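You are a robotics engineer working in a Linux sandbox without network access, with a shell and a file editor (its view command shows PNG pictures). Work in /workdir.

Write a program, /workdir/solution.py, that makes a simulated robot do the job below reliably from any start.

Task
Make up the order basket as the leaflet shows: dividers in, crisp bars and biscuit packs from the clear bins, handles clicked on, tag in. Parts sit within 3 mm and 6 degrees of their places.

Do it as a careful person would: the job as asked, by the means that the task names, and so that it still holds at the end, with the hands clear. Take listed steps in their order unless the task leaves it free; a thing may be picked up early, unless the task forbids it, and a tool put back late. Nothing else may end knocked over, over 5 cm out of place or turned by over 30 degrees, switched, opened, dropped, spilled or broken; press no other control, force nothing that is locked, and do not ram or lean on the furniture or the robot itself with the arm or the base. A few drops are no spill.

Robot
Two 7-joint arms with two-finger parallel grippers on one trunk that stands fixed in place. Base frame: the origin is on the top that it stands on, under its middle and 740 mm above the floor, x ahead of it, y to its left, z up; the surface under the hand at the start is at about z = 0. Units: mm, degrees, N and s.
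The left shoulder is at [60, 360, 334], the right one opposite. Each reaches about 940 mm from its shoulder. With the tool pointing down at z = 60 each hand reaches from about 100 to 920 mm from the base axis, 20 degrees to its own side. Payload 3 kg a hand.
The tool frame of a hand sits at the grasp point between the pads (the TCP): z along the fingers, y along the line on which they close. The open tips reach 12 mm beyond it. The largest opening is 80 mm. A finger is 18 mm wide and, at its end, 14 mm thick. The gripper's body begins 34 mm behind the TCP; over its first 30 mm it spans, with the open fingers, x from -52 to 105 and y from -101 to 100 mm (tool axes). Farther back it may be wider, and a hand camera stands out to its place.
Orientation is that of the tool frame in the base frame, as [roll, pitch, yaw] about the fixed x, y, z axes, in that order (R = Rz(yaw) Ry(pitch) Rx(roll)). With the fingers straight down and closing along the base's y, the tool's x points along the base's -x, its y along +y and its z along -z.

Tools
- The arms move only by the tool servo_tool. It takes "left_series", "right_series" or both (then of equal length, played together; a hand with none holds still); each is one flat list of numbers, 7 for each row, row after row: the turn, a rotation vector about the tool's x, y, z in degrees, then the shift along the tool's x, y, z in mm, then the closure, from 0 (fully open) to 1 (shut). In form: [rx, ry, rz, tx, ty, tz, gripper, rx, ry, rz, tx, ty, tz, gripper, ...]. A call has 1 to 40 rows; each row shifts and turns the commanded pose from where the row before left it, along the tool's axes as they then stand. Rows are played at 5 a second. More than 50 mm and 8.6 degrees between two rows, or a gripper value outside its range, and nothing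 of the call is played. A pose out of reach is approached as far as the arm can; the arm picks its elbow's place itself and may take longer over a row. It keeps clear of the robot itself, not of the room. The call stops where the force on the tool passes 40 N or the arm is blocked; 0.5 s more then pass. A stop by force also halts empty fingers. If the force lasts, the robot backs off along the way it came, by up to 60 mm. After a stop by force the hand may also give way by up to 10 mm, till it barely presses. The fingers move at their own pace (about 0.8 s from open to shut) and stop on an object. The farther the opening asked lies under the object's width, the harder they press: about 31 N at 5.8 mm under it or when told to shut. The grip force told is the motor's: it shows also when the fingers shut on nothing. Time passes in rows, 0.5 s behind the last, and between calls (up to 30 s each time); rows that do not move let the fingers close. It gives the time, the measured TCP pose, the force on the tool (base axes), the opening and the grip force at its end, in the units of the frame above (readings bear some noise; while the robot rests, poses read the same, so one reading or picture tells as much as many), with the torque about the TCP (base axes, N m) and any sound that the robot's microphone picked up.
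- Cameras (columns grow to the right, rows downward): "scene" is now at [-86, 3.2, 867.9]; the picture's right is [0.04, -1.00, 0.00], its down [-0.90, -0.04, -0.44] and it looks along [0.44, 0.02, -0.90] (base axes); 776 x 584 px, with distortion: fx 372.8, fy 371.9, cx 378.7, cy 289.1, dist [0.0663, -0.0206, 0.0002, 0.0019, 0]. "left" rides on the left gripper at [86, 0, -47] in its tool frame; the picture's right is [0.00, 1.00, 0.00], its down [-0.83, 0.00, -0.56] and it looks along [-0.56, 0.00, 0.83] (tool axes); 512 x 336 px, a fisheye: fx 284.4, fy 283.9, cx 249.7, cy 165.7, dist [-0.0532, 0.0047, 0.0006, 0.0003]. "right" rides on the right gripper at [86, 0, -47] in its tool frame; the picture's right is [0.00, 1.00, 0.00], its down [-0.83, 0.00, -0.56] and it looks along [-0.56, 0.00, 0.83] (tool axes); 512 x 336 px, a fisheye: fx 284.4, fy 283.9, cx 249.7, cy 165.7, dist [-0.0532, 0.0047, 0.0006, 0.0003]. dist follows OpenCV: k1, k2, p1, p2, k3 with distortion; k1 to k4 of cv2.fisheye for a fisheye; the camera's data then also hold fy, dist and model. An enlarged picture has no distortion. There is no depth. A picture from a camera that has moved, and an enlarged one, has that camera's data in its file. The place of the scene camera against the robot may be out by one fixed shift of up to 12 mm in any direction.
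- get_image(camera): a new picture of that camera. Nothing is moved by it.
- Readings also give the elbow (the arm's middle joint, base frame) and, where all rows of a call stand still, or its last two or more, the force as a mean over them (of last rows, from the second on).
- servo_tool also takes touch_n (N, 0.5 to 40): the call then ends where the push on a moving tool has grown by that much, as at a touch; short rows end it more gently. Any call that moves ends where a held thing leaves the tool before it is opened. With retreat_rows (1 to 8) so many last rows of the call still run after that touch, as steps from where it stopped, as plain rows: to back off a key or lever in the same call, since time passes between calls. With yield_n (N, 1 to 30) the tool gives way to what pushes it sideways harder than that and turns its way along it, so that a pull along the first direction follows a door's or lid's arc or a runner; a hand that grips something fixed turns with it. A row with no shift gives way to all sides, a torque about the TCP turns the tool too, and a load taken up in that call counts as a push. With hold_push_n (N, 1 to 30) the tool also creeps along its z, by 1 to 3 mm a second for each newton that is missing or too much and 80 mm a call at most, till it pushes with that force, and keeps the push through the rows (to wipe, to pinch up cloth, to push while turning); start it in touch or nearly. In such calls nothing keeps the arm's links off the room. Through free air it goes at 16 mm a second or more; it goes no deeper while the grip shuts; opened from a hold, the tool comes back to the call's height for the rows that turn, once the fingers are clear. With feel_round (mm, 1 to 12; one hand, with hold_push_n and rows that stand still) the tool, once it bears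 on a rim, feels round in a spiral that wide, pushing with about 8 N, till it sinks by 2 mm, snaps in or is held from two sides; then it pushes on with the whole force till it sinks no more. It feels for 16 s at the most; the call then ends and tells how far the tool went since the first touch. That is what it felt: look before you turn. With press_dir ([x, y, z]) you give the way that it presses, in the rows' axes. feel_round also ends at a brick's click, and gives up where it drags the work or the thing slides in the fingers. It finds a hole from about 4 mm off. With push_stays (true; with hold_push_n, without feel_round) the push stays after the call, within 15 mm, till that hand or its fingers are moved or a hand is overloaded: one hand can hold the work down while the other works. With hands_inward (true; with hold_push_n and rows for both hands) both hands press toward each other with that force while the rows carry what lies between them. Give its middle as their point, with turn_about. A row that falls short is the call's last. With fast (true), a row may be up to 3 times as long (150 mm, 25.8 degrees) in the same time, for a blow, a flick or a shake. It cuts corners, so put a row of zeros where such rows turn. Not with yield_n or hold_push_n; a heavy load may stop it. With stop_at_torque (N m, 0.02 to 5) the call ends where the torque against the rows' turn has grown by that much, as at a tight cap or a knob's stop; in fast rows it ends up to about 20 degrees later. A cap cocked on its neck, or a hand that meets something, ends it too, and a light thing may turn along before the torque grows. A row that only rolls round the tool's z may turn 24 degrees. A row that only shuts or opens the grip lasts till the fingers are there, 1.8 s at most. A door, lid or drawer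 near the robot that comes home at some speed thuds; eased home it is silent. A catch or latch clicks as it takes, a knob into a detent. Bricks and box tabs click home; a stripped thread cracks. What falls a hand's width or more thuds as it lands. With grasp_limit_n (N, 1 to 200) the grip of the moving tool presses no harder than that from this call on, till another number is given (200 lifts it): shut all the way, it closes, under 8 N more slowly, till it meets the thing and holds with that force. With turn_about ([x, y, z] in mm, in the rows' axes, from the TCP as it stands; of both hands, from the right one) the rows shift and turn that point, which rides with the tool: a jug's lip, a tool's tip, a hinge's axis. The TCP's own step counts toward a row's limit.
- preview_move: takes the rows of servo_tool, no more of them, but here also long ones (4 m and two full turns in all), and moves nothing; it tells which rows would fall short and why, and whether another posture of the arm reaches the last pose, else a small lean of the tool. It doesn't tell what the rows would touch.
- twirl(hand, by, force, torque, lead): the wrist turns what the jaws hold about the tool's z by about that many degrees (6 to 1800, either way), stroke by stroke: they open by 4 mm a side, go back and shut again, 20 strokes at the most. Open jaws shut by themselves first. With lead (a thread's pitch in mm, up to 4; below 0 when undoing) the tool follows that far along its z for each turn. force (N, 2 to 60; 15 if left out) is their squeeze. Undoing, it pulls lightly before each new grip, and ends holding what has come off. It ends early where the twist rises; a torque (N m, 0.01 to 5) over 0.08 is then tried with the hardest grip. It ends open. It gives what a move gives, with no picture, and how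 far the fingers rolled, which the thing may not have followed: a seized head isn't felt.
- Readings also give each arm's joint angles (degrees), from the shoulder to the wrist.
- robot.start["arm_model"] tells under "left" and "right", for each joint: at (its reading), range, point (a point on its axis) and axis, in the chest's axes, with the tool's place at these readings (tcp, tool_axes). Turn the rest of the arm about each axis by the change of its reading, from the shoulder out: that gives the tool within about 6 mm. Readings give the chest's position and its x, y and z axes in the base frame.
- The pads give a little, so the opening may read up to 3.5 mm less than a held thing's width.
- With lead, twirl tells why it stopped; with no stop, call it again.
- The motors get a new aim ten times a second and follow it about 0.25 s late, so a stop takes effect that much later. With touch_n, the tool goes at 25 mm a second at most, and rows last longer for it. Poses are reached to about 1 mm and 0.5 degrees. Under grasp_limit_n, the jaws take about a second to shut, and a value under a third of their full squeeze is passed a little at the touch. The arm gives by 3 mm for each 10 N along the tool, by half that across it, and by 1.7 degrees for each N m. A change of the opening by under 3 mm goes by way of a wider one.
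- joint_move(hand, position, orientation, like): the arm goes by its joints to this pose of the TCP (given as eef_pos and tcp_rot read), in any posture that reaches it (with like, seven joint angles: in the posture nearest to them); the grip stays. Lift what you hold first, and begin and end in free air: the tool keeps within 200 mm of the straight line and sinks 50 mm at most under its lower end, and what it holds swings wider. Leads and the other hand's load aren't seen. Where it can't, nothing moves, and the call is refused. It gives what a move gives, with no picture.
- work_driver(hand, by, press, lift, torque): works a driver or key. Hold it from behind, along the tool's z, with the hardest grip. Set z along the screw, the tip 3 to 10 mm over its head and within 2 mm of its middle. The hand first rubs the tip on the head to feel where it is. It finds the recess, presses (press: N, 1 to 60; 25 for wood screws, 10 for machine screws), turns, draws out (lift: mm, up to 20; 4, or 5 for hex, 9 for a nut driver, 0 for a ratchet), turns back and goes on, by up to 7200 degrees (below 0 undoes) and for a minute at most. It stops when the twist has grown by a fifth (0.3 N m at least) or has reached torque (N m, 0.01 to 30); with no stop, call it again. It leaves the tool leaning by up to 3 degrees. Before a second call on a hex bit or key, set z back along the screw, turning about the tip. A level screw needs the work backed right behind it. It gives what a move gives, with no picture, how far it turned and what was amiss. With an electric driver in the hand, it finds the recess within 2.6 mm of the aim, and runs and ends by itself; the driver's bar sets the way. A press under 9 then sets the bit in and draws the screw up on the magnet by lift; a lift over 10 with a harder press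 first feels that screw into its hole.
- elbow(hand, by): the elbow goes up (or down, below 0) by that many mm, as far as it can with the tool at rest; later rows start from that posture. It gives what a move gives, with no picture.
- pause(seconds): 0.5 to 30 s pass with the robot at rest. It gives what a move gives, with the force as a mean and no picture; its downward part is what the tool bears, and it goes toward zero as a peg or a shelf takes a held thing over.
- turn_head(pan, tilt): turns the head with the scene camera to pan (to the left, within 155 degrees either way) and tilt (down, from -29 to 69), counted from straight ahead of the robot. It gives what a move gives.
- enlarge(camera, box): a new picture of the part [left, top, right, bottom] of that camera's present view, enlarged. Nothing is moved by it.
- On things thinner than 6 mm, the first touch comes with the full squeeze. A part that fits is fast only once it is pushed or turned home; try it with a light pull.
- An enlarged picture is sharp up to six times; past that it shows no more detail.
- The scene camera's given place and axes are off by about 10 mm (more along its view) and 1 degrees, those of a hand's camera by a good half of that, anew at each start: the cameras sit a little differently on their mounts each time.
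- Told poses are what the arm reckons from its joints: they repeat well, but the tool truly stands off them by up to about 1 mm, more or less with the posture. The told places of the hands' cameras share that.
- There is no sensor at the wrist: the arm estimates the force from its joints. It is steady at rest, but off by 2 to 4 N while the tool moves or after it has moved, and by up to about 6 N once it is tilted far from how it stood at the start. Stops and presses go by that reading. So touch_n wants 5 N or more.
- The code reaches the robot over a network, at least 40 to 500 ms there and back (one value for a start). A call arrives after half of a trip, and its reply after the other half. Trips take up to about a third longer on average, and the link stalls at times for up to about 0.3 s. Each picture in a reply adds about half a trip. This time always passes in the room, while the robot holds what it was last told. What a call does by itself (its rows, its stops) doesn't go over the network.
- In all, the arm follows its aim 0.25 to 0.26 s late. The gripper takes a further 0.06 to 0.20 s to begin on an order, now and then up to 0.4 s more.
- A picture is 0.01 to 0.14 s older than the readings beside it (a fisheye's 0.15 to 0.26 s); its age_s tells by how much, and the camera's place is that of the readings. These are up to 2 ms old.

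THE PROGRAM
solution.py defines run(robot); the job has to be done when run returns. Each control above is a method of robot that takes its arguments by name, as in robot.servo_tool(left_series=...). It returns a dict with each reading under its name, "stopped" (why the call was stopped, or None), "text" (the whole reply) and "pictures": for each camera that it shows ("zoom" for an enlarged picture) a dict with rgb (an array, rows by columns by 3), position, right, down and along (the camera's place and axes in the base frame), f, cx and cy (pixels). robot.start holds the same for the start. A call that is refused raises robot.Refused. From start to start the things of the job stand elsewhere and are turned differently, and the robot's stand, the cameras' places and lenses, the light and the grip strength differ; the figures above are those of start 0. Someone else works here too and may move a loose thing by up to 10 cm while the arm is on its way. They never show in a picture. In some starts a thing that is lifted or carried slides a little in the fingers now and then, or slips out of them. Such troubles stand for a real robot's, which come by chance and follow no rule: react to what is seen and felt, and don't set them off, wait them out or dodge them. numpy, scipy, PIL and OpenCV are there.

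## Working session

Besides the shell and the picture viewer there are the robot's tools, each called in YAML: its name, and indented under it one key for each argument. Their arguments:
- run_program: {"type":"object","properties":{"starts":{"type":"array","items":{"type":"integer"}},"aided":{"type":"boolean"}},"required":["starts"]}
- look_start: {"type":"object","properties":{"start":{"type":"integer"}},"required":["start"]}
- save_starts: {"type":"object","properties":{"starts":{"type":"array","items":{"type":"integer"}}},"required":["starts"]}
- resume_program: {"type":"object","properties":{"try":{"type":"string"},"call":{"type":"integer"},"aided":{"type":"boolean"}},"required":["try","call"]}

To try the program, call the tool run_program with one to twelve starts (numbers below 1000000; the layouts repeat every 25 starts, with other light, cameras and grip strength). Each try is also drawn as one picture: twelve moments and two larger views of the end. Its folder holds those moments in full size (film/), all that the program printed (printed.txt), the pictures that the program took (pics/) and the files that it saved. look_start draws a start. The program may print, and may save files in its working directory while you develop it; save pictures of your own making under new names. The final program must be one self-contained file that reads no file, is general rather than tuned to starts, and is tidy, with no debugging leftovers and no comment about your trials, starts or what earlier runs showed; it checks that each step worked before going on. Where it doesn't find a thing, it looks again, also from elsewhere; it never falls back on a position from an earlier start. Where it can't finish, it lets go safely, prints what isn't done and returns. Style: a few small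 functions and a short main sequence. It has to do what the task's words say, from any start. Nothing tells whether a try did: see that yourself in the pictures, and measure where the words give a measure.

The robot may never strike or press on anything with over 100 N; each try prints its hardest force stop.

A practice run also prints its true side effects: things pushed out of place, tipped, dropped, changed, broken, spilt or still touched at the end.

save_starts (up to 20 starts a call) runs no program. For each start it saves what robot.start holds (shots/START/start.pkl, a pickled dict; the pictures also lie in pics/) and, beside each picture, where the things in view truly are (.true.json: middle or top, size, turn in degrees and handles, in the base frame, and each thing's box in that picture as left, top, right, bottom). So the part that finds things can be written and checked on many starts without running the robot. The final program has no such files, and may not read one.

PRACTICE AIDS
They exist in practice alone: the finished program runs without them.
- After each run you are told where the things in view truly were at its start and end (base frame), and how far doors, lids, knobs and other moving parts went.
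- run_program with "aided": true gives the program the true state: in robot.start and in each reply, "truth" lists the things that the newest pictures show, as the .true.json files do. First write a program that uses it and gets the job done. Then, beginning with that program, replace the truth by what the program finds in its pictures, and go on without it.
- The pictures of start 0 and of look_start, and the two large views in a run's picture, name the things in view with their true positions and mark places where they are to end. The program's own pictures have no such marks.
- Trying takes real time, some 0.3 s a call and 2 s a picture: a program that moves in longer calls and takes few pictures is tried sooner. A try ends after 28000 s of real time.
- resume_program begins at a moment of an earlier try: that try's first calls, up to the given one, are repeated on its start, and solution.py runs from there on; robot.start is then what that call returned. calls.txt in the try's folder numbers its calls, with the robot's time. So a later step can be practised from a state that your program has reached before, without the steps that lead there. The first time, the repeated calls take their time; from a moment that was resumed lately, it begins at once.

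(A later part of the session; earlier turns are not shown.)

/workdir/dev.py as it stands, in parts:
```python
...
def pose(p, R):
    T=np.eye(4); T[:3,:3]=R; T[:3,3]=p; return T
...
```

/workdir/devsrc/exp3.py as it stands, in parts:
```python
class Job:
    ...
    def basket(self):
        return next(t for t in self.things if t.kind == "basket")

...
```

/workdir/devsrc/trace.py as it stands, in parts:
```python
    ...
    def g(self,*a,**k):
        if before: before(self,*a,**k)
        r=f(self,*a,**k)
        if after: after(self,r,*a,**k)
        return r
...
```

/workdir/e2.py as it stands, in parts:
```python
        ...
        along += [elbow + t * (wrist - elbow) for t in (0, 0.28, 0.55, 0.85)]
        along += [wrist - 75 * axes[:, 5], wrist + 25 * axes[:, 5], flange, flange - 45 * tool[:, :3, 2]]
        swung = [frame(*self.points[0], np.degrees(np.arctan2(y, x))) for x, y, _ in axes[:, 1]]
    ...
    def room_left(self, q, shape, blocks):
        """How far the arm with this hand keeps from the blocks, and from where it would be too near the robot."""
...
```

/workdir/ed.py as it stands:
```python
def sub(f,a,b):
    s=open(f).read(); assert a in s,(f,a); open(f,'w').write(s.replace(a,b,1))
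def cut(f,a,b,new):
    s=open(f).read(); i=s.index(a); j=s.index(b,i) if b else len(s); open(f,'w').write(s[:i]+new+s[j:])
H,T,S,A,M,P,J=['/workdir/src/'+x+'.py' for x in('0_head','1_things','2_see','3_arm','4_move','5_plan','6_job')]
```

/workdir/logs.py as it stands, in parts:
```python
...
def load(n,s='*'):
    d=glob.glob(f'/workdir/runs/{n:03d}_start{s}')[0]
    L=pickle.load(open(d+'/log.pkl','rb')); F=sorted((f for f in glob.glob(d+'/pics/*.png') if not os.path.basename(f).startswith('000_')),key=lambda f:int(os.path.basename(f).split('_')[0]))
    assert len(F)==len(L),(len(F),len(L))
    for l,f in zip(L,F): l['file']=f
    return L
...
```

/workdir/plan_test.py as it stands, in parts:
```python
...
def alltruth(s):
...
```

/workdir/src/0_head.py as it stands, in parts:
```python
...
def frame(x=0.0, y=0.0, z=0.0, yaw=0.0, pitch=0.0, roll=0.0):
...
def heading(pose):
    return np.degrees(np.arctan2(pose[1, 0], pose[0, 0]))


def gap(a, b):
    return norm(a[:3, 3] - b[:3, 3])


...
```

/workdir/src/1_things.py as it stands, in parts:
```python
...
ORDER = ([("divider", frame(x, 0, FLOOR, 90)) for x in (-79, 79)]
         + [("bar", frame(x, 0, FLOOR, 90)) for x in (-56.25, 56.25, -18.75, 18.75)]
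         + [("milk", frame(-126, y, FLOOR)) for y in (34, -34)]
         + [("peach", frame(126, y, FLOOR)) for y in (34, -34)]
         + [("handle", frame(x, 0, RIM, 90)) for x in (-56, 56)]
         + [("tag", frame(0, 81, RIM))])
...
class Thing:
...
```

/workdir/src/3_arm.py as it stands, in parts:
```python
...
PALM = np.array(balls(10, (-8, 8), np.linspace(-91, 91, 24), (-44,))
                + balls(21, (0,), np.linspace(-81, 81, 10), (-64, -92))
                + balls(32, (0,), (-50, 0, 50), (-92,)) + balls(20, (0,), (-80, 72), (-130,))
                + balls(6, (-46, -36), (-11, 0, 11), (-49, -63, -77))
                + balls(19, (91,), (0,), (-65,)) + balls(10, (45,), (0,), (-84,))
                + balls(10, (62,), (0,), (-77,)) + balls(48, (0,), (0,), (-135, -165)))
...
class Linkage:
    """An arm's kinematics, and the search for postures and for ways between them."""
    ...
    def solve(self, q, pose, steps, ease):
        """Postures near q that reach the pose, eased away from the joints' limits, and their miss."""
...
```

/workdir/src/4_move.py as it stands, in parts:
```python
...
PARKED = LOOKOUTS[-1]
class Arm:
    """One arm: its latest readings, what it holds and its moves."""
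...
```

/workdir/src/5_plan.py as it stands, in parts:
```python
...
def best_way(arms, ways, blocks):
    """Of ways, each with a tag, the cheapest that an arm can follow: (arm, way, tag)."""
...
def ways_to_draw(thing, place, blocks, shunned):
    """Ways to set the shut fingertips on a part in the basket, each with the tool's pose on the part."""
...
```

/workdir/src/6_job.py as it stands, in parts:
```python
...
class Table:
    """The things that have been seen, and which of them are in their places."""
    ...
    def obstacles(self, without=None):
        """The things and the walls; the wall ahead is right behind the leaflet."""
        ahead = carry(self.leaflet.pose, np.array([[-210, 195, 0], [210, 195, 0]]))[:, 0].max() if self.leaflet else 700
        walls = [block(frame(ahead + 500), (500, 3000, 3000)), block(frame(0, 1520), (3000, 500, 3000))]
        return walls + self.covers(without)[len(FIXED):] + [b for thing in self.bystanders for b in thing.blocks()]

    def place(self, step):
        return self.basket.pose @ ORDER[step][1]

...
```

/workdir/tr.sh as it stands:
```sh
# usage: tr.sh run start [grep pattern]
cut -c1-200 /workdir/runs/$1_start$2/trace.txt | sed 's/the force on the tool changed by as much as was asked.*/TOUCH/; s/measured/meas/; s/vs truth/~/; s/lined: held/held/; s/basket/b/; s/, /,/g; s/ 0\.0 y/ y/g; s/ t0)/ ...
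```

```bash
cd /workdir && cat > slides.py <<'EOF'
import glob,re,sys,numpy as np
for f in sorted(glob.glob('runs/*/trace.txt')):
    if int(f[5:8])<int(sys.argv[1]): continue
    kind=None; out=[]; n=0; first=False
    for l in open(f):
        m=re.search(r'PICK (\w+)',l)
        if m: kind=m[1]; first=True
        m=re.search(r'lined: held \S+ \(([-\d.]+) ([-\d.]+) ([-\d.]+) y([-\d.]+) t(\d+)\) slid \[(.*?)\] pitch ([-\d.]+)',l)
        if m and first:
            first=False; n+=1; e=np.array(m.groups()[:5],float); s=np.array(m[6].split(','),float); p=float(m[7])
            if kind in('divider','handle','tag'):
                if np.abs(e[:3]).max()>2.5 or e[4]>1: out.append('%s%s'%(kind,e.tolist()))
            elif np.abs(s).max()>3 or abs(p)>3: out.append('%s%s p%s'%(kind,s.tolist(),p))
        if 'left the' in l or 'thud' in l or 'slip' in l: out.append(l.strip()[:110])
    print(f[5:-10],n,*out)
EOF
python3 slides.py 16
```

```text
016_start2 3 bar[-0.8, 0.4, -3.7] p0.9
016_start3 3
016_start7 6
016_start9 5 bar[-0.1, -0.2, -4.8] p0.7
017_start2 4 bar[-1.4, 0.0, -3.6] p0.6
017_start3 3
017_start7 3
017_start9 7 [62 servo_tool t=144] {'stopped': 'stopped in row 3 (left hand): the held thing left the tool'} Step 1: the arm was stopped: stopped in row 3 (left hand): the held thing left the tool; the commanded pose is bar[-2.0, -0.1, -3.4] p1.2 bar[0.2, -0.0, -3.6] p1.3
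018_start9 0 [101 servo_tool t=184] {'stopped': 'stopped in row 1 (left hand): the held thing left the tool'}
019_start103 13 bar[-2.1, -3.6, 1.6] p-0.3 peach[3.3, -0.0, -1.3] p1.7
019_start106 5
020_start100 1
020_start107 0
021_start106 0
021_start107 13 bar[-0.6, 0.2, 3.1] p1.1 milk[-2.5, 4.0, -2.3] p0.1
021_start109 13 peach[3.1, 0.0, -1.2] p1.6
021_start113 8
022_start13 0
022_start38 0
```

```bash
cd /workdir && python3 - <<'EOF'
from ed import *
sub(A,'wrist + 25 * axes','wrist + 65 * axes')
EOF
nproc; cat > t18.py <<'EOF'
from plan_test import *
import types
for s in map(int,sys.argv[1:]):
    st=pickle.load(open(f'shots/{s}/start.pkl','rb')); th=[t for t in map(true_thing,alltruth(s)) if t]
    tb=Table(); tb.basket=[t for t in th if t.kind=='basket'][0]; tb.leaflet=next((t for t in th if t.kind=='leaflet'),None); tb.loose=[t for t in th if t.kind in('handle','tag')]
    arms=[Arm(types.SimpleNamespace(start=st),sd) for sd in('right','left')]; arms=[a for a in arms if norm(tb.basket.pose[:2,3]-a.linkage.points[0,:2])<700]
    for a in arms: a.joints=PARKED
    o=[]; t0=time.time()
    for k in range(10):
        tb.placed[k]=Thing(ORDER[k][0],tb.place(k))
        if k<2: continue
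        r=''
        for sg in (1,-1):
            th_=Thing(ORDER[k][0],tb.place(k)@frame(5*sg,{2:3,3:-3}.get(k,1 if k<6 else 4*sg),0,1)); bl=tb.obstacles(tb.placed[k])
            try:
                a,w,tool=best_way({a:0 for a in arms},ways_to_draw(th_,tb.place(k),bl,[]),bl); r+='%s%.0f'%(a.side[0],np.degrees(np.arccos(-tool[2,2])))
            except Trouble: r+='---'
        o.append(r)
    print(s,tb.basket.pose[:2,3],len(arms),*o,'%.0fs'%(time.time()-t0),flush=True)
EOF
export OMP_NUM_THREADS=1 OPENBLAS_NUM_THREADS=1; seq 0 24 | xargs -P 4 -n 1 python3 t18.py | sort -n
```

```text
2
0 [317.  69.] 2 l0r0 r0l0 r0r0 l0l0 r0r0 r0r0 r0r0 r0r0 35s
1 [278. 114.] 2 r0r0 r0r0 r0r0 r0r0 r0r0 r0r0 r0r0 r0r0 34s
2 [ 320. -208.] 2 l0l0 l0l0 l0l0 l0l0 l0r0 l0l0 l0l0 l0l0 64s
3 [ 322. -380.] 1 r10r20 r0r10 r20r30 r20r20 r10r10 r20r20 r0r0 r20r20 153s
4 [332.  -6.] 2 l0l0 r0l0 l0l0 l0l0 r0r0 r0r0 r0r0 l0l0 34s
5 [ 322. -108.] 2 r0r0 l0l0 l0l0 l0l0 r0r0 r0r0 l0l0 l0l0 35s
6 [172.  61.] 2 r0r0 r0r0 r0r0 r0r0 r0r0 r0r0 l0l0 l0l20 38s
7 [322. -36.] 2 l0r0 r0l0 l0l0 l0l0 r0r0 l0r0 l0l0 l0l0 40s
8 [ 330. -193.] 2 l0l0 l0l0 l0l0 l0l0 r0r0 r0r0 l0l0 l0l0 44s
9 [ 344. -195.] 2 l0l0 l0l0 l0l0 l0l0 r0r0 r0r0 l0l0 l0l0 47s
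10 [310. 112.] 2 r0r0 l0l0 r0r0 r0r0 r0r0 r0r0 r0r0 l0r0 42s
11 [ 323. -288.] 2 l0l0 l0l0 l0l0 l0l0 l0r0 l0l0 r20r20 r30--- 108s
12 [330. -87.] 2 l0r0 l0l0 r0r0 l0l0 l0l0 r0r0 l0l0 l0l0 38s
13 [ 269. -394.] 1 ------ ------ ------ ---r30 r10r10 r20r20 r20r20 ------ 177s
14 [ 320. -195.] 2 l0l0 l0l0 l0l0 l0l0 r0r0 r0r0 l0l0 l0l0 41s
15 [ 270. -545.] 1 r30r30 r0r0 r20r20 r20r20 r20r20 ------ r0r0 r0r0 110s
16 [ 279. -339.] 1 ------ ------ r30r30 r30r30 r10r10 r20r20 r20r20 ------ 180s
17 [ 325. -373.] 1 r10r20 r0r10 r20r30 r10r20 r0r0 r20r20 r0r0 r20r20 128s
18 [ 354. -392.] 1 r0r0 r0r0 r0r10 r20r20 r10r0 r20r20 r0r0 r10r20 98s
19 [ 352. -506.] 1 r0r0 r0r0 r0r10 r20r0 r0r0 r20r20 r0r0 r0r0 90s
20 [322. -89.] 2 l0r0 l0l0 l0l0 l0l0 r0r0 r0r0 l0l0 l0l0 37s
21 [ 326. -478.] 1 r0r10 r0r0 r10r10 r20r20 r10r10 r20r30 r0r0 r0r0 88s
22 [321. 101.] 2 r0r0 l0l0 r0r0 r0r0 r0r0 r0r0 r0r0 r0r0 35s
23 [ 325. -295.] 1 r0r0 r10r10 r20r30 r10r20 r0r0 r10r10 r10r20 r20--- 81s
24 [223. 102.] 2 r0r0 r0r0 r0r0 r0r0 r0r0 r0r0 r0r0 l0r0 24s
```

```bash
cd /workdir && export OMP_NUM_THREADS=1 OPENBLAS_NUM_THREADS=1; seq 0 24 | xargs -P 4 -I{} sh -c 'python3 plan_test.py {} {} | awk "/^==/{n++} n==1" > /tmp/pt_{}.txt'; for i in $(seq 0 24); do grep -E "==|NO PLAN|cost (9|1[0-9]|2[0-9])\." /tmp/pt_$i.txt | sed 's/hold //; s/cost //' | tr '\n' ';' | tr -s ' ' | cut -c1-400; echo; done
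```

```text
Still running in the background as job /tmp/bash_jobs.1000/27b6d06fafc8 (pid 3383).
```

```bash
cat /tmp/bash_jobs.1000/27b6d06fafc8/stdout; cd /workdir; cat > t25.py <<'EOF'
from plan_test import *
import types,collections
s,k=map(int,sys.argv[1:3])
st=pickle.load(open(f'shots/{s}/start.pkl','rb')); th=[t for t in map(true_thing,alltruth(s)) if t]
tb=Table(); tb.basket=[t for t in th if t.kind=='basket'][0]; tb.leaflet=next((t for t in th if t.kind=='leaflet'),None); tb.loose=[t for t in th if t.kind in('handle','tag')]
for j in range(k+1): tb.placed[j]=Thing(ORDER[j][0],tb.place(j))
lk=Linkage(st,'right'); bl=tb.obstacles(tb.placed[k]); print(tb.place(k)[:3,3])
W=list(ways_to_draw(tb.placed[k],tb.place(k),bl,[])); print(len(W))
seen=set()
seeds=np.random.default_rng(0).uniform(lk.low,lk.high,(200,7))
for w,tool in sorted(W,key=lambda a:-gap(a[0].poses[0],frame(60,-360))):
    key=(round(heading(tool)),round(np.degrees(np.arccos(-tool[2,2]))))
    if key in seen: continue
    seen.add(key); o=[]
    for p in (w.poses[0],(w.poses[1]+w.poses[2])/2,w.poses[2]):
        q,miss=lk.solve(seeds,p,40,0.3); m=np.minimum(q-lk.low,lk.high-q).min(1); g=(miss<1.5)&(m>2.5)
        if g.any():
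            r=lk.room_left(q[g],PALM[-2:],bl); b=r.argmax(); o.append('%.0f %s'%(r[b],q[g][b,3:6].round()))
        else: o.append('noIK')
    print(key,tool[:2,3].round(),*o)
EOF
python3 t25.py 13 2; python3 t25.py 13 9 | head -14
```

```text
== 0 ['right', 'left'];bar [334. 496.] l 9.5 pick 0.5 [-45. 27.] 15 30 (180, 0, 0) 13.9s;bar [132. 185.] r 9.5 pick 0.0 [45. 27.] 0 30 (0, 0, 0) 16.3s;milk [93. 8.] l 15.1 pick 4.1 [ 0. 23.] -30 73 (0, 0, 0) 1.4s;peach [ 218. -345.] l 9.1 pick 0.0 [ 0. 30.] 30 47 (180, 0, 10) 11.8s;

== 1 ['right', 'left'];bar [586. 353.] l 11.0 pick 0.0 [45. 27.] 15 30 (0, 0, 0) 18.3s;bar [395. 625.] l 9.0 pick 0.0 [-45. 27.] 15 30 (0, 0, 0) 12.9s;

== 2 ['right', 'left'];bar [269. 167.] l 9.0 pick 0.0 [-45. 27.] 15 30 (0, 0, 0) 13.4s;peach [ 95. -542.] r 14.2 pick 4.0 [ 0. 30.] 45 47 (0, 0, 0) 7.9s;

== 3 ['right'];bar [322. 47.] r 11.5 pick 0.0 [-45. 27.] 30 30 (0, 0, 0) 17.6s;bar [315. -67.] r 11.5 pick 0.5 [45. 27.] 15 30 (0, 0, 0) 15.5s;peach [ 94. -516.] r 12.9 pick 4.0 [ 0. 30.] 45 47 (180, 0, 0) 7.4s;

== 4 ['right', 'left'];

== 5 ['right', 'left'];bar [313. 339.] l 9.0 pick 0.0 [-45. 27.] 15 30 (180, 0, 0) 15.1s;milk [ 255. -385.] r 13.8 pick 4.0 [ 0. 30.] 45 47 (180, 0, 0) 21.2s;

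== 6 ['right', 'left'];bar [289. 385.] r 11.7 pick 0.0 [-45. 27.] 15 30 (180, 0, 10) 20.9s;peach [ 114. -207.] l 9.1 pick 0.0 [ 0. 30.] -15 47 (180, 0, 10) 17.2s;peach [ 246. -356.] l 9.9 pick 0.0 [ 0. 23.] -15 73 (180, 0, 0) 4.9s;

== 7 ['right', 'left'];bar [342. 350.] l 10.2 pick 1.6 [-45. 27.] 15 30 (180, 0, 0) 17.2s;

== 8 ['right', 'left'];peach [ 245. -560.] r 10.2 pick 0.0 [ 0. 23.] 30 73 (0, 0, 0) 5.6s;

== 9 ['right', 'left'];peach [ 109. -549.] r 13.1 pick 4.0 [ 0. 30.] 45 47 (0, 0, 0) 7.3s;

== 10 ['right', 'left'];bar [330. 384.] l 9.6 pick 0.0 [-45. 27.] 15 30 (0, 0, 0) 16.5s;

== 11 ['right', 'left'];bar [233. 34.] l 9.5 pick 0.3 [-45. 27.] 15 30 (0, 0, 0) 13.6s;peach [ 189. -581.] r 14.2 pick 4.0 [ 0. 23.] 30 73 (180, 0, 0) 7.5s;

== 12 ['right', 'left'];

== 13 ['right'];bar [115. -52.] r 12.6 pick 0.0 [-45. 27.] 30 30 (180, 0, 0) 17.4s;bar [321. -10.] r 13.1 pick 0.6 [45. 27.] 30 30 (0, 0, 0) 16.9s;milk [ 538. -751.] r 20.0 pick 4.4 [ 0. 34.] 30 47 (180, 15, 20) 3.1s;

== 14 ['right', 'left'];bar [262. 217.] l 9.2 pick 0.0 [-45. 27.] 15 30 (180, 0, 0) 16.5s;peach [ 177. -485.] r 15.1 pick 4.0 [ 0. 23.] 45 73 (180, 0, 0) 8.8s;

== 15 ['right'];bar [ 286. -149.] r 12.0 pick 0.0 [-45. 30.] 30 30 (180, 0, 0) 13.7s;bar [292. -92.] r 9.4 pick 0.1 [-45. 27.] 15 30 (180, 0, 0) 14.4s;milk [ -2. -626.] r 9.9 pick 0.0 [ 0. 30.] 30 47 (0, 0, 0) 3.8s;milk NO PLAN [[292.0, -807.0]] 3.2s;

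== 16 ['right'];bar [350. 152.] r 12.0 pick 0.0 [45. 27.] 30 30 (0, 0, 0) 12.9s;bar [265. -28.] r 12.9 pick 0.6 [45. 27.] 30 30 (180, 0, 0) 14.6s;bar [ 37. -164.] r 22.2 pick 4.1 [ 0. 32.] 30 30 (180, 15, -20) 33.7s;peach [ 5. -510.] r 15.2 pick 4.0 [ 0. 23.] 45 73 (0, 0, 0) 4.3s;

== 17 ['right'];bar [305. 76.] r 11.3 pick 0.1 [-45. 27.] 30 30 (180, 0, 0) 15.5s;bar [300. 19.] r 11.7 pick 0.5 [45. 27.] 15 30 (180, 0, 0) 17.3s;peach [ 133. -515.] r 16.8 pick 5.5 [ 0. 34.] 45 47 (180, 0, -10) 7.4s;

== 18 ['right'];bar [326. 68.] r 10.0 pick 0.0 [-45. 27.] 15 30 (180, 0, 0) 14.0s;bar [596. -81.] r 9.7 pick 0.0 [45. 27.] 0 30 (0, 0, 0) 16.4s;bar [ 102. -177.] r 15.6 pick 5.3 [-45. 27.] 15 30 (180, 0, -20) 38.3s;

== 19 ['right'];bar [ 600. -169.] r 9.5 pick 0.0 [-45. 27.] 15 30 (180, 0, 0) 15.1s;milk [ 117. -589.] r 9.8 pick 0.0 [ 0. 30.] 30 47 (0, 0, 0) 2.9s;

== 20 ['right', 'left'];bar [172. 112.] r 9.3 pick 0.0 [-45. 27.] 0 30 (0, 0, 0) 14.4s;milk [ 241. -390.] r 11.8 pick 4.0 [ 0. 30.] 45 47 (180, 0, 0) 17.3s;

== 21 ['right'];bar [167. -40.] r 11.4 pick 0.0 [-45. 27.] 30 30 (180, 0, 0) 13.1s;bar [181. -96.] r 11.6 pick 1.2 [-45. 30.] 15 30 (180, 0, 0) 16.4s;milk [ 167. -670.] r 14.4 pick 4.0 [ 0. 23.] 30 73 (0, 0, 0) 6.2s;

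== 22 ['right', 'left'];bar [372. 642.] l 9.2 pick 0.0 [-45. 27.] 15 30 (180, 0, 0) 14.0s;bar [441. 417.] r 10.7 pick 0.0 [-45. 27.] 15 30 (0, 15, 0) 15.8s;

== 23 ['right'];bar [592. 35.] r 10.4 pick 0.0 [45. 27.] 0 30 (0, 0, 0) 15.8s;bar [332. 83.] r 11.5 pick 0.0 [-45. 27.] 30 30 (180, 0, 0) 15.5s;milk [ 93. -527.] r 13.2 pick 4.0 [ 0. 30.] 45 47 (0, 0, 0) 12.1s;peach [ 293. -755.] r 13.1 pick 4.0 [ 0. 30.] 45 47 (0, 0, 0) 5.2s;

== 24 ['right', 'left'];bar [594. 452.] l 11.4 pick 0.0 [45. 27.] 15 30 (0, 0, 0) 16.9s;bar [292. 544.] l 9.0 pick 0.2 [-45. 27.] 15 30 (180, 0, 0) 13.5s;milk [ 105. -187.] r 13.5 pick 4.0 [ 0. 30.] 45 47 (0, 0, 0) 5.2s;

[ 285.45 -340.21    4.  ]
57
(-60, 10) [37. -2.] 24 [169. -82.   6.] 24 [151. 160. -30.] 3 [171. -62.  90.]
(120, 0) [34. -0.] 24 [ 156. -123.  -15.] noIK -46 [171.  60.  87.]
(-60, 0) [34.  0.] 24 [161. 101. -24.] noIK 2 [171. -60.  86.]
(150, 0) [34. -4.] 24 [ 156. -124.  -15.] noIK 2 [171. -59.  85.]
(-30, 0) [34. -4.] 24 [ 158. -116.  -16.] noIK 1 [171. -60.  87.]
(150, 10) [28. -5.] 24 [ 152. -125.  -27.] -7 [171.  60.  62.] 24 [165. -52.  83.]
(180, 10) [27. -4.] 24 [ 145. -152.  -24.] 11 [171.  40.  50.] 24 [162. -53.  87.]
(120, 10) [14.  2.] 24 [ 158. -124.  -18.] noIK -38 [171.  55.  86.]
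(120, 20) [-2.  4.] 24 [ 151. -157.  -18.] noIK 24 [171.  40.  75.]
(150, 30) [-2. -3.] 24 [169.  39.  36.] 24 [162. -48.  75.] 24 [153. -37.  86.]
(60, 10) [-14.   2.] 24 [166. 142.   3.] 12 [ 167. -153.  -24.] noIK
(30, 10) [-11.  -5.] 17 [165. 154.   4.] -2 [ 169. -150.  -22.] noIK
(120, 30) [-18.   2.] 24 [ 150. -156.  -22.] -23 [171.  70.  96.] 24 [166. -40.  83.]
(60, 0) [-17.   0.] 24 [ 163. -134.   -8.] 10 [ 160. -155.  -30.] noIK
(-120, 0) [-17.  -0.] 24 [166. 122.  -7.] 9 [160. 154. -30.] noIK
(-120, 10) [-20. -10.] 24 [162. 114. -27.] noIK 5 [171.  50.  90.]
(0, 10) [-27.  -4.] 24 [ 168. -151.    5.] 5 [170. 154. -23.] noIK
(30, 0) [-34.  -4.] 24 [ 169. -122.   -3.] -1 [ 163. -155.  -30.] noIK
(-150, 0) [-34.  -4.] -2 [169. 122.  -3.] -2 [164. 155. -30.] noIK
(90, 30) [-34.  -6.] -9 [ 166. -136.   -5.] noIK noIK
[ 199.65 -504.55    4.  ]
304
(90, 10) [ 7. 15.] 24 [166. 142.   4.] 24 [ 166. -157.  -23.] noIK
(30, 10) [13. 11.] 24 [ 164. -151.    1.] 12 [168. 149. -24.] noIK
(120, 10) [ 4. 14.] 24 [165. 135.  -2.] 9 [ 164. -154.  -27.] noIK
(0, 10) [14.  8.] 24 [161. 155.  -4.] 19 [163. 155. -27.] noIK
(150, 20) [ 3. 10.] 24 [ 167. -103.  -25.] noIK 2 [171.  60. 108.]
(150, 10) [ 1. 11.] 23 [ 167. -114.  -10.] noIK noIK
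(-30, 10) [13.  5.] 24 [ 162. -134.  -10.] noIK noIK
(0, 0) [7. 8.] 24 [ 166. -119.   -8.] 11 [ 160. -156.  -30.] noIK
(30, 0) [7. 8.] 24 [ 166. -119.   -8.] 11 [ 160. -156.  -30.] noIK
(120, 0) [7. 8.] 24 [ 166. -120.   -7.] 11 [160. 155. -30.] noIK
(150, 0) [7. 8.] 23 [ 167. -116.   -7.] -15 [ 160. -156.  -30.] noIK
(180, 0) [7. 8.] 24 [ 164. -130.   -8.] 12 [ 160. -156.  -30.] noIK
```

```bash
cd /workdir && ls runs/021_start109 runs/021_start109/film | head -40; ls runs/021_start109/pics | tail -3; sh tr.sh 021 109 'meas|held' | cut -c1-150 | tail -42
```

```text
runs/021_start109:
calls.txt
film
film.png
log.pkl
pics
printed.txt
solution.py
trace.txt

runs/021_start109/film:
00_0s.png
01_24s.png
02_69s.png
03_94s.png
04_152s.png
05_195s.png
06_274s.png
07_340s.png
08_423s.png
09_526s.png
10_722s.png
11_830s.png
477_right.png
483_right.json
483_right.png
[66 t=148]   held 0.80/0.98/0.94 (0.8 -0.0 y0.4) slid [-0.0,0.0,0.4] pitch -0.0 b 0.97/0.79/0.74 (-1.7 1.3 y0.7) fall 0 tilt 0 cam 0/0
[68 t=150]   held 0.76/0.95/0.92 (0.7 0.3 y0.7) slid [-0.0,0.0,0.4] pitch -0.0 b 0.70/0.71/0.66 (-1.1 0.6 y0.4) fall 0 tilt 0 cam 0/0
[75 t=166]   meas divider True 0.98/0.87/0.77 [0.6,0.2,0.1] yaw -0.4 ~ (1.3 0.6 0.1 y-0.3) b 0.95/0.77/0.72 (-0.7 0.9 y0.1)
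[89 t=195]   held 0.59/0.96/0.93 (-1.7 -0.6 -0.0 y0.1) slid [-0.0,-0.0,-0.5] pitch 0.0 b 0.99/0.83/0.77 (-0.8 0.7 y-0.0) fall 0 tilt 0 cam 180/0
[91 t=197]   held 0.60/0.96/0.90 (-1.7 -1.2 y-0.0) slid [-0.0,-0.0,-0.5] pitch 0.0 b 0.67/0.83/0.80 (-1.7 0.2 y0.0) fall 0 tilt 0 cam 180/0
[98 t=212]   meas divider True 1.00/0.83/0.49 [-0.5,-0.3,0.8] yaw 0.4 ~ (-0.2 0.3 0.8 y-0.1) b 1.00/0.82/0.75 (-1.2 0.9 y0.5)
[110 t=237]   held 0.84/0.82/0.48 (-0.6 -0.3 0.3 y-0.4 t18) slid [0.5,0.1,3.0] pitch 0.6 b 0.50/0.82/0.78 (-0.4 0.1 y0.6) fall 35 tilt 18 cam 180/1
[116 t=247]   meas bar True 0.55/0.70/0.54 [10.6,2.3,0.1] yaw 0.9 ~ (18.2 0.6 0.1 y-0.5) b 0.60/0.82/0.77 (-0.8 -0.0 y0.6)
[124 t=263]   meas bar True 0.62/0.82/0.79 [-9.0,0.6,-0.2] yaw 0.4 ~ (2.1 -0.4 -0.2 y0.7) b 0.74/0.89/0.88 (-0.1 1.3 y0.2)
[132 t=277]   meas bar True 0.91/0.88/0.87 [-0.8,-0.2,-0.3] yaw -0.4 ~ (0.4 0.2 -0.3 y0.3) b 0.77/0.88/0.86 (-0.3 0.0 y-0.3)
[145 t=302]   held 0.59/0.75/0.73 (0.5 -0.4 -0.1 y-0.6 t18) slid [-3.0,0.2,-0.6] pitch -0.6 b 0.97/0.89/0.78 (0.3 0.4 y-0.2) fall 31 tilt 18 cam 180/-
[151 t=313]   meas bar True 1.00/0.90/0.82 [4.4,-0.0,0.1] yaw -0.8 ~ (1.3 0.7 0.1 y0.0) b 1.00/0.89/0.79 (-1.0 -0.0 y-0.2)
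[159 t=326]   meas bar True 0.95/0.87/0.87 [-0.9,0.1,-0.1] yaw -0.6 ~ (-0.1 1.5 -0.1 y-0.8) b 0.81/0.83/0.72 (-1.4 -0.2 y-0.1)
[172 t=354]   held 0.87/0.93/0.83 (0.7 0.3 0.3 y-0.2 t12) slid [0.6,-0.1,2.3] pitch -0.3 b 0.56/0.82/0.75 (-0.6 -0.3 y-0.2) fall 9 tilt 12 cam 0/1
[178 t=365]   meas bar True 0.87/0.85/0.82 [6.4,0.6,-0.0] yaw 1.4 ~ (0.9 0.5 -0.0 y1.2) b 0.64/0.83/0.76 (-0.7 -0.3 y-0.2)
[186 t=380]   meas bar True 1.00/0.76/0.73 [-1.8,0.8,-0.2] yaw -0.2 ~ (1.4 -0.2 -0.2 y0.6) b 0.68/0.79/0.77 (-0.1 0.4 y-0.2)
[194 t=393]   meas bar True 1.00/0.70/0.65 [-0.6,-0.4,-0.2] yaw -1.2 ~ (1.7 0.4 -0.2 y0.6) b 0.58/0.89/0.88 (0.0 0.7 y-0.2)
[210 t=429]   held 0.84/0.96/0.94 (-0.4 0.0 0.4 y-0.3 t12) slid [-0.9,0.2,1.6] pitch -0.7 b 0.52/0.71/0.54 (-0.4 0.6 y-0.1) fall 9 tilt 12 cam 180/1
[216 t=440]   meas bar True 0.84/0.79/0.75 [-6.2,0.9,-0.0] yaw -1.8 ~ (1.0 -0.1 -0.0 y-1.9) b 0.76/0.80/0.79 (-0.0 0.7 y-0.1)
[227 t=461]   meas bar True 1.00/0.58/0.50 [0.7,-0.9,-0.1] yaw 1.5 ~ (1.6 0.1 -0.1 y0.3) b 0.65/0.91/0.89 (-0.6 0.6 y-0.2)
[244 t=493]   held 1.00/0.91/0.89 (0.2 -1.0 0.7 y-0.3) slid [-0.2,0.1,-1.6] pitch -0.5 b 0.38/0.74/0.56 (-0.9 0.2 y-0.2) fall 46 tilt 0 cam 180/0
[250 t=502]   meas milk True 1.00/0.75/0.72 [-1.3,-7.5,0.3] yaw -1.2 ~ (0.0 1.8 0.3 y-0.2) b 0.38/0.73/0.56 (-0.4 1.1 y-0.1)
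[259 t=517]   meas milk True 0.97/0.75/0.70 [0.1,0.4,0.1] yaw 2.1 ~ (-1.1 1.2 0.1 y2.0) b 0.38/0.74/0.56 (-0.8 0.7 y-0.1)
[274 t=543]   held 0.79/0.72/0.60 (-0.9 1.2 0.6 y-0.4) slid [-0.8,-0.2,-1.2] pitch 1.1 b 0.46/0.83/0.72 (-0.6 0.2 y-0.0) fall 54 tilt 0 cam 0/0
[280 t=551]   meas milk True 1.00/0.68/0.66 [-0.3,-5.7,0.1] yaw -11.0 ~ (-1.2 -0.2 0.1 y0.7) b 0.50/0.88/0.84 (0.2 0.1 y-0.3)
[289 t=573]   meas milk True 0.98/0.72/0.66 [0.9,2.0,0.2] yaw -1.3 ~ (-1.1 1.0 0.2 y-0.4) b 0.48/0.73/0.58 (-0.6 0.8 y-0.1)
[298 t=588]   meas milk True 1.00/0.81/0.78 [-1.1,-1.9,0.3] yaw -0.7 ~ (0.0 0.1 0.3 y-0.7) b 0.36/0.64/0.55 (-0.3 0.8 y0.0)
[307 t=603]   meas milk True 0.96/0.69/0.68 [1.9,0.0,0.1] yaw 0.8 ~ (-0.4 0.8 0.1 y0.7) b 0.37/0.66/0.54 (-0.8 0.6 y-0.1)
[321 t=627]   held 0.96/0.84/0.81 (-1.3 0.0 y-0.0) slid [0.9,0.0,1.9] pitch -0.8 b 0.37/0.86/0.77 (-0.4 0.5 y-0.2) fall 50 tilt 0 cam 180/0
[327 t=636]   meas peach True 1.00/0.84/0.72 [-0.9,1.1,0.4] yaw 0.2 ~ (0.2 1.0 0.4 y0.1) b 0.67/0.96/0.95 (-0.5 0.1 y-0.1)
[343 t=667]   held 0.85/0.96/0.94 (-2.2 0.5 0.3 y0.6) slid [3.1,0.0,-1.2] pitch 1.6 b 0.38/0.88/0.78 (-1.2 0.8 y-0.3) fall 48 tilt 0 cam 180/0
[349 t=676]   meas peach True 1.00/0.79/0.69 [5.4,9.2,0.4] yaw 7.2 ~ (0.1 1.0 0.4 y1.1) b 0.51/0.90/0.87 (-0.6 0.3 y-0.1)
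[363 t=710]   meas peach True 1.00/0.74/0.63 [-0.7,-0.8,0.2] yaw -1.6 ~ (-0.4 0.4 0.2 y-1.7) b 0.36/0.90/0.88 (-0.1 0.2 y-0.1)
[376 t=731]   held 0.68/0.97/0.96 (1.1 1.0 y-0.1) slid [0.0,-0.0,0.2] pitch -0.0 b 0.93/0.78/0.76 (-1.0 1.4 y0.3) fall 0 tilt 0 cam 0/-1
[378 t=732]   held 0.66/0.95/0.91 (1.1 -0.3 1.0 y0.3) slid [0.0,-0.0,0.2] pitch -0.0 b 0.83/0.75/0.69 (-0.3 0.3 y-0.1) fall 0 tilt 0 cam 0/-1
[385 t=743]   meas handle True 0.98/0.99/0.93 [-0.8,-0.6,-1.5] yaw -0.0 ~ (0.4 1.2 -1.5 y-0.0) b 0.96/0.76/0.74 (-1.0 1.1 y-0.0)
[403 t=778]   held 0.60/0.91/0.78 (-1.7 -0.1 y-0.0) slid [0.0,-0.0,0.7] pitch -0.0 b 0.90/0.83/0.72 (0.3 0.8 y0.0) fall 0 tilt 0 cam 0/-1
[405 t=780]   held 0.61/0.96/0.91 (-1.2 0.7 y0.0) slid [0.0,-0.0,0.7] pitch -0.0 b 0.68/0.92/0.89 (-0.5 0.7 y-0.0) fall 0 tilt 0 cam 0/-1
[412 t=790]   meas handle True 0.99/0.98/0.88 [0.3,0.5,-0.6] yaw -0.3 ~ (-0.5 0.1 -0.6 y-0.3) b 0.91/0.82/0.73 (-0.9 -0.6 y0.1)
[427 t=812]   held 0.62/0.97/0.91 (-1.0 0.1 y0.1) slid [0.0,-0.0,0.3] pitch -0.0 b 0.54/0.84/0.62 (-1.1 0.1 y0.1) fall 0 tilt 0 cam 0/-1
[429 t=814]   held 0.58/0.57/0.45 (-1.2 -0.2 -0.0 y0.1) slid [0.0,-0.0,0.3] pitch -0.0 b 0.11/0.95/0.82 (-1.1 0.1 y0.1) fall 0 tilt 0 cam 0/-1
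[435 t=822]   meas tag True 0.92/0.89/0.78 [0.4,0.0,0.6] yaw -0.1 ~ (-0.8 -0.1 0.6 y0.1) b 0.47/0.74/0.53 (-1.1 0.1 y0.1)
```

```bash
cd /workdir && for r in 021_start109 021_start107 019_start103; do sed -n '/PICK handle/,$p' runs/$r/trace.txt | grep -E "heard|lowered|TOUCH" | cut -c1-170; done; grep -h heard runs/02[01]*/trace.txt | sed 's/.*heard//' | sort | uniq -c
```

```text
   [380 servo_tool t=737] {'stopped': 'stopped in row 13 (left hand): TOUCH', 'heard': 'snap'}
   [381 servo_tool t=739] {'stopped': 'stopped in row 6 (left hand): TOUCH'}
[381 t=739]   lowered True (0, 0) [-0.7, -0.1, 0.2] [-1.5, 1.9, 3.2]
   [407 servo_tool t=785] {'stopped': 'stopped in row 13 (right hand): TOUCH', 'heard': 'snap'}
   [408 servo_tool t=786] {'stopped': 'stopped in row 5 (right hand): TOUCH'}
[408 t=786]   lowered True (0, 0) [0.2, 0.1, -0.1] [0.5, -0.3, -0.2]
   [431 servo_tool t=818] {'stopped': 'stopped in row 12 (right hand): TOUCH'}
[431 t=818]   lowered True (0, 0) [0.1, 0.4, -0.1] [-1.0, 0.5, -0.3]
   [368 servo_tool t=748] {'stopped': 'stopped in row 13 (right hand): TOUCH', 'heard': 'snap'}
   [369 servo_tool t=750] {'stopped': 'stopped in row 5 (right hand): TOUCH'}
[369 t=750]   lowered True (0, 0) [-0.5, 0.3, 0.2] [0.2, 0.2, 0.5]
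   [395 servo_tool t=798] {'stopped': 'stopped in row 13 (left hand): TOUCH', 'heard': 'snap'}
   [396 servo_tool t=800] {'stopped': 'stopped in row 5 (left hand): TOUCH'}
[396 t=800]   lowered True (0, 0) [-0.1, -0.4, 0.0] [1.0, -0.6, 1.4]
   [419 servo_tool t=834] {'stopped': 'stopped in row 8 (left hand): TOUCH'}
[419 t=834]   lowered False (0, 0) [0.2, 0.1, 9.1] [-0.5, -1.1, 0.4]
   [423 servo_tool t=841] {'stopped': 'stopped in row 13 (left hand): TOUCH'}
[423 t=841]   lowered True (0, 0) [-0.5, 0.2, -0.1] [1.1, -0.5, 2.1]
   [502 servo_tool t=1125] {'stopped': 'stopped in row 13 (right hand): TOUCH', 'heard': 'snap'}
   [503 servo_tool t=1127] {'stopped': 'stopped in row 4 (right hand): TOUCH'}
[503 t=1127]   lowered True (0, 0) [0.3, -0.2, 0.3] [-3.5, 0.7, -1.2]
   [527 servo_tool t=1171] {'stopped': 'stopped in row 13 (right hand): TOUCH', 'heard': 'snap'}
   [528 servo_tool t=1173] {'stopped': 'stopped in row 4 (right hand): TOUCH'}
[528 t=1173]   lowered True (0, 0) [0.3, 0.1, 0.1] [-3.0, -0.7, 1.4]
   [552 servo_tool t=1218] {'stopped': 'stopped in row 13 (right hand): TOUCH'}
[552 t=1218]   lowered True (0, 0) [0.2, 0.4, 0.0] [-0.8, -0.1, 1.5]
      4 ': 'snap'}
```

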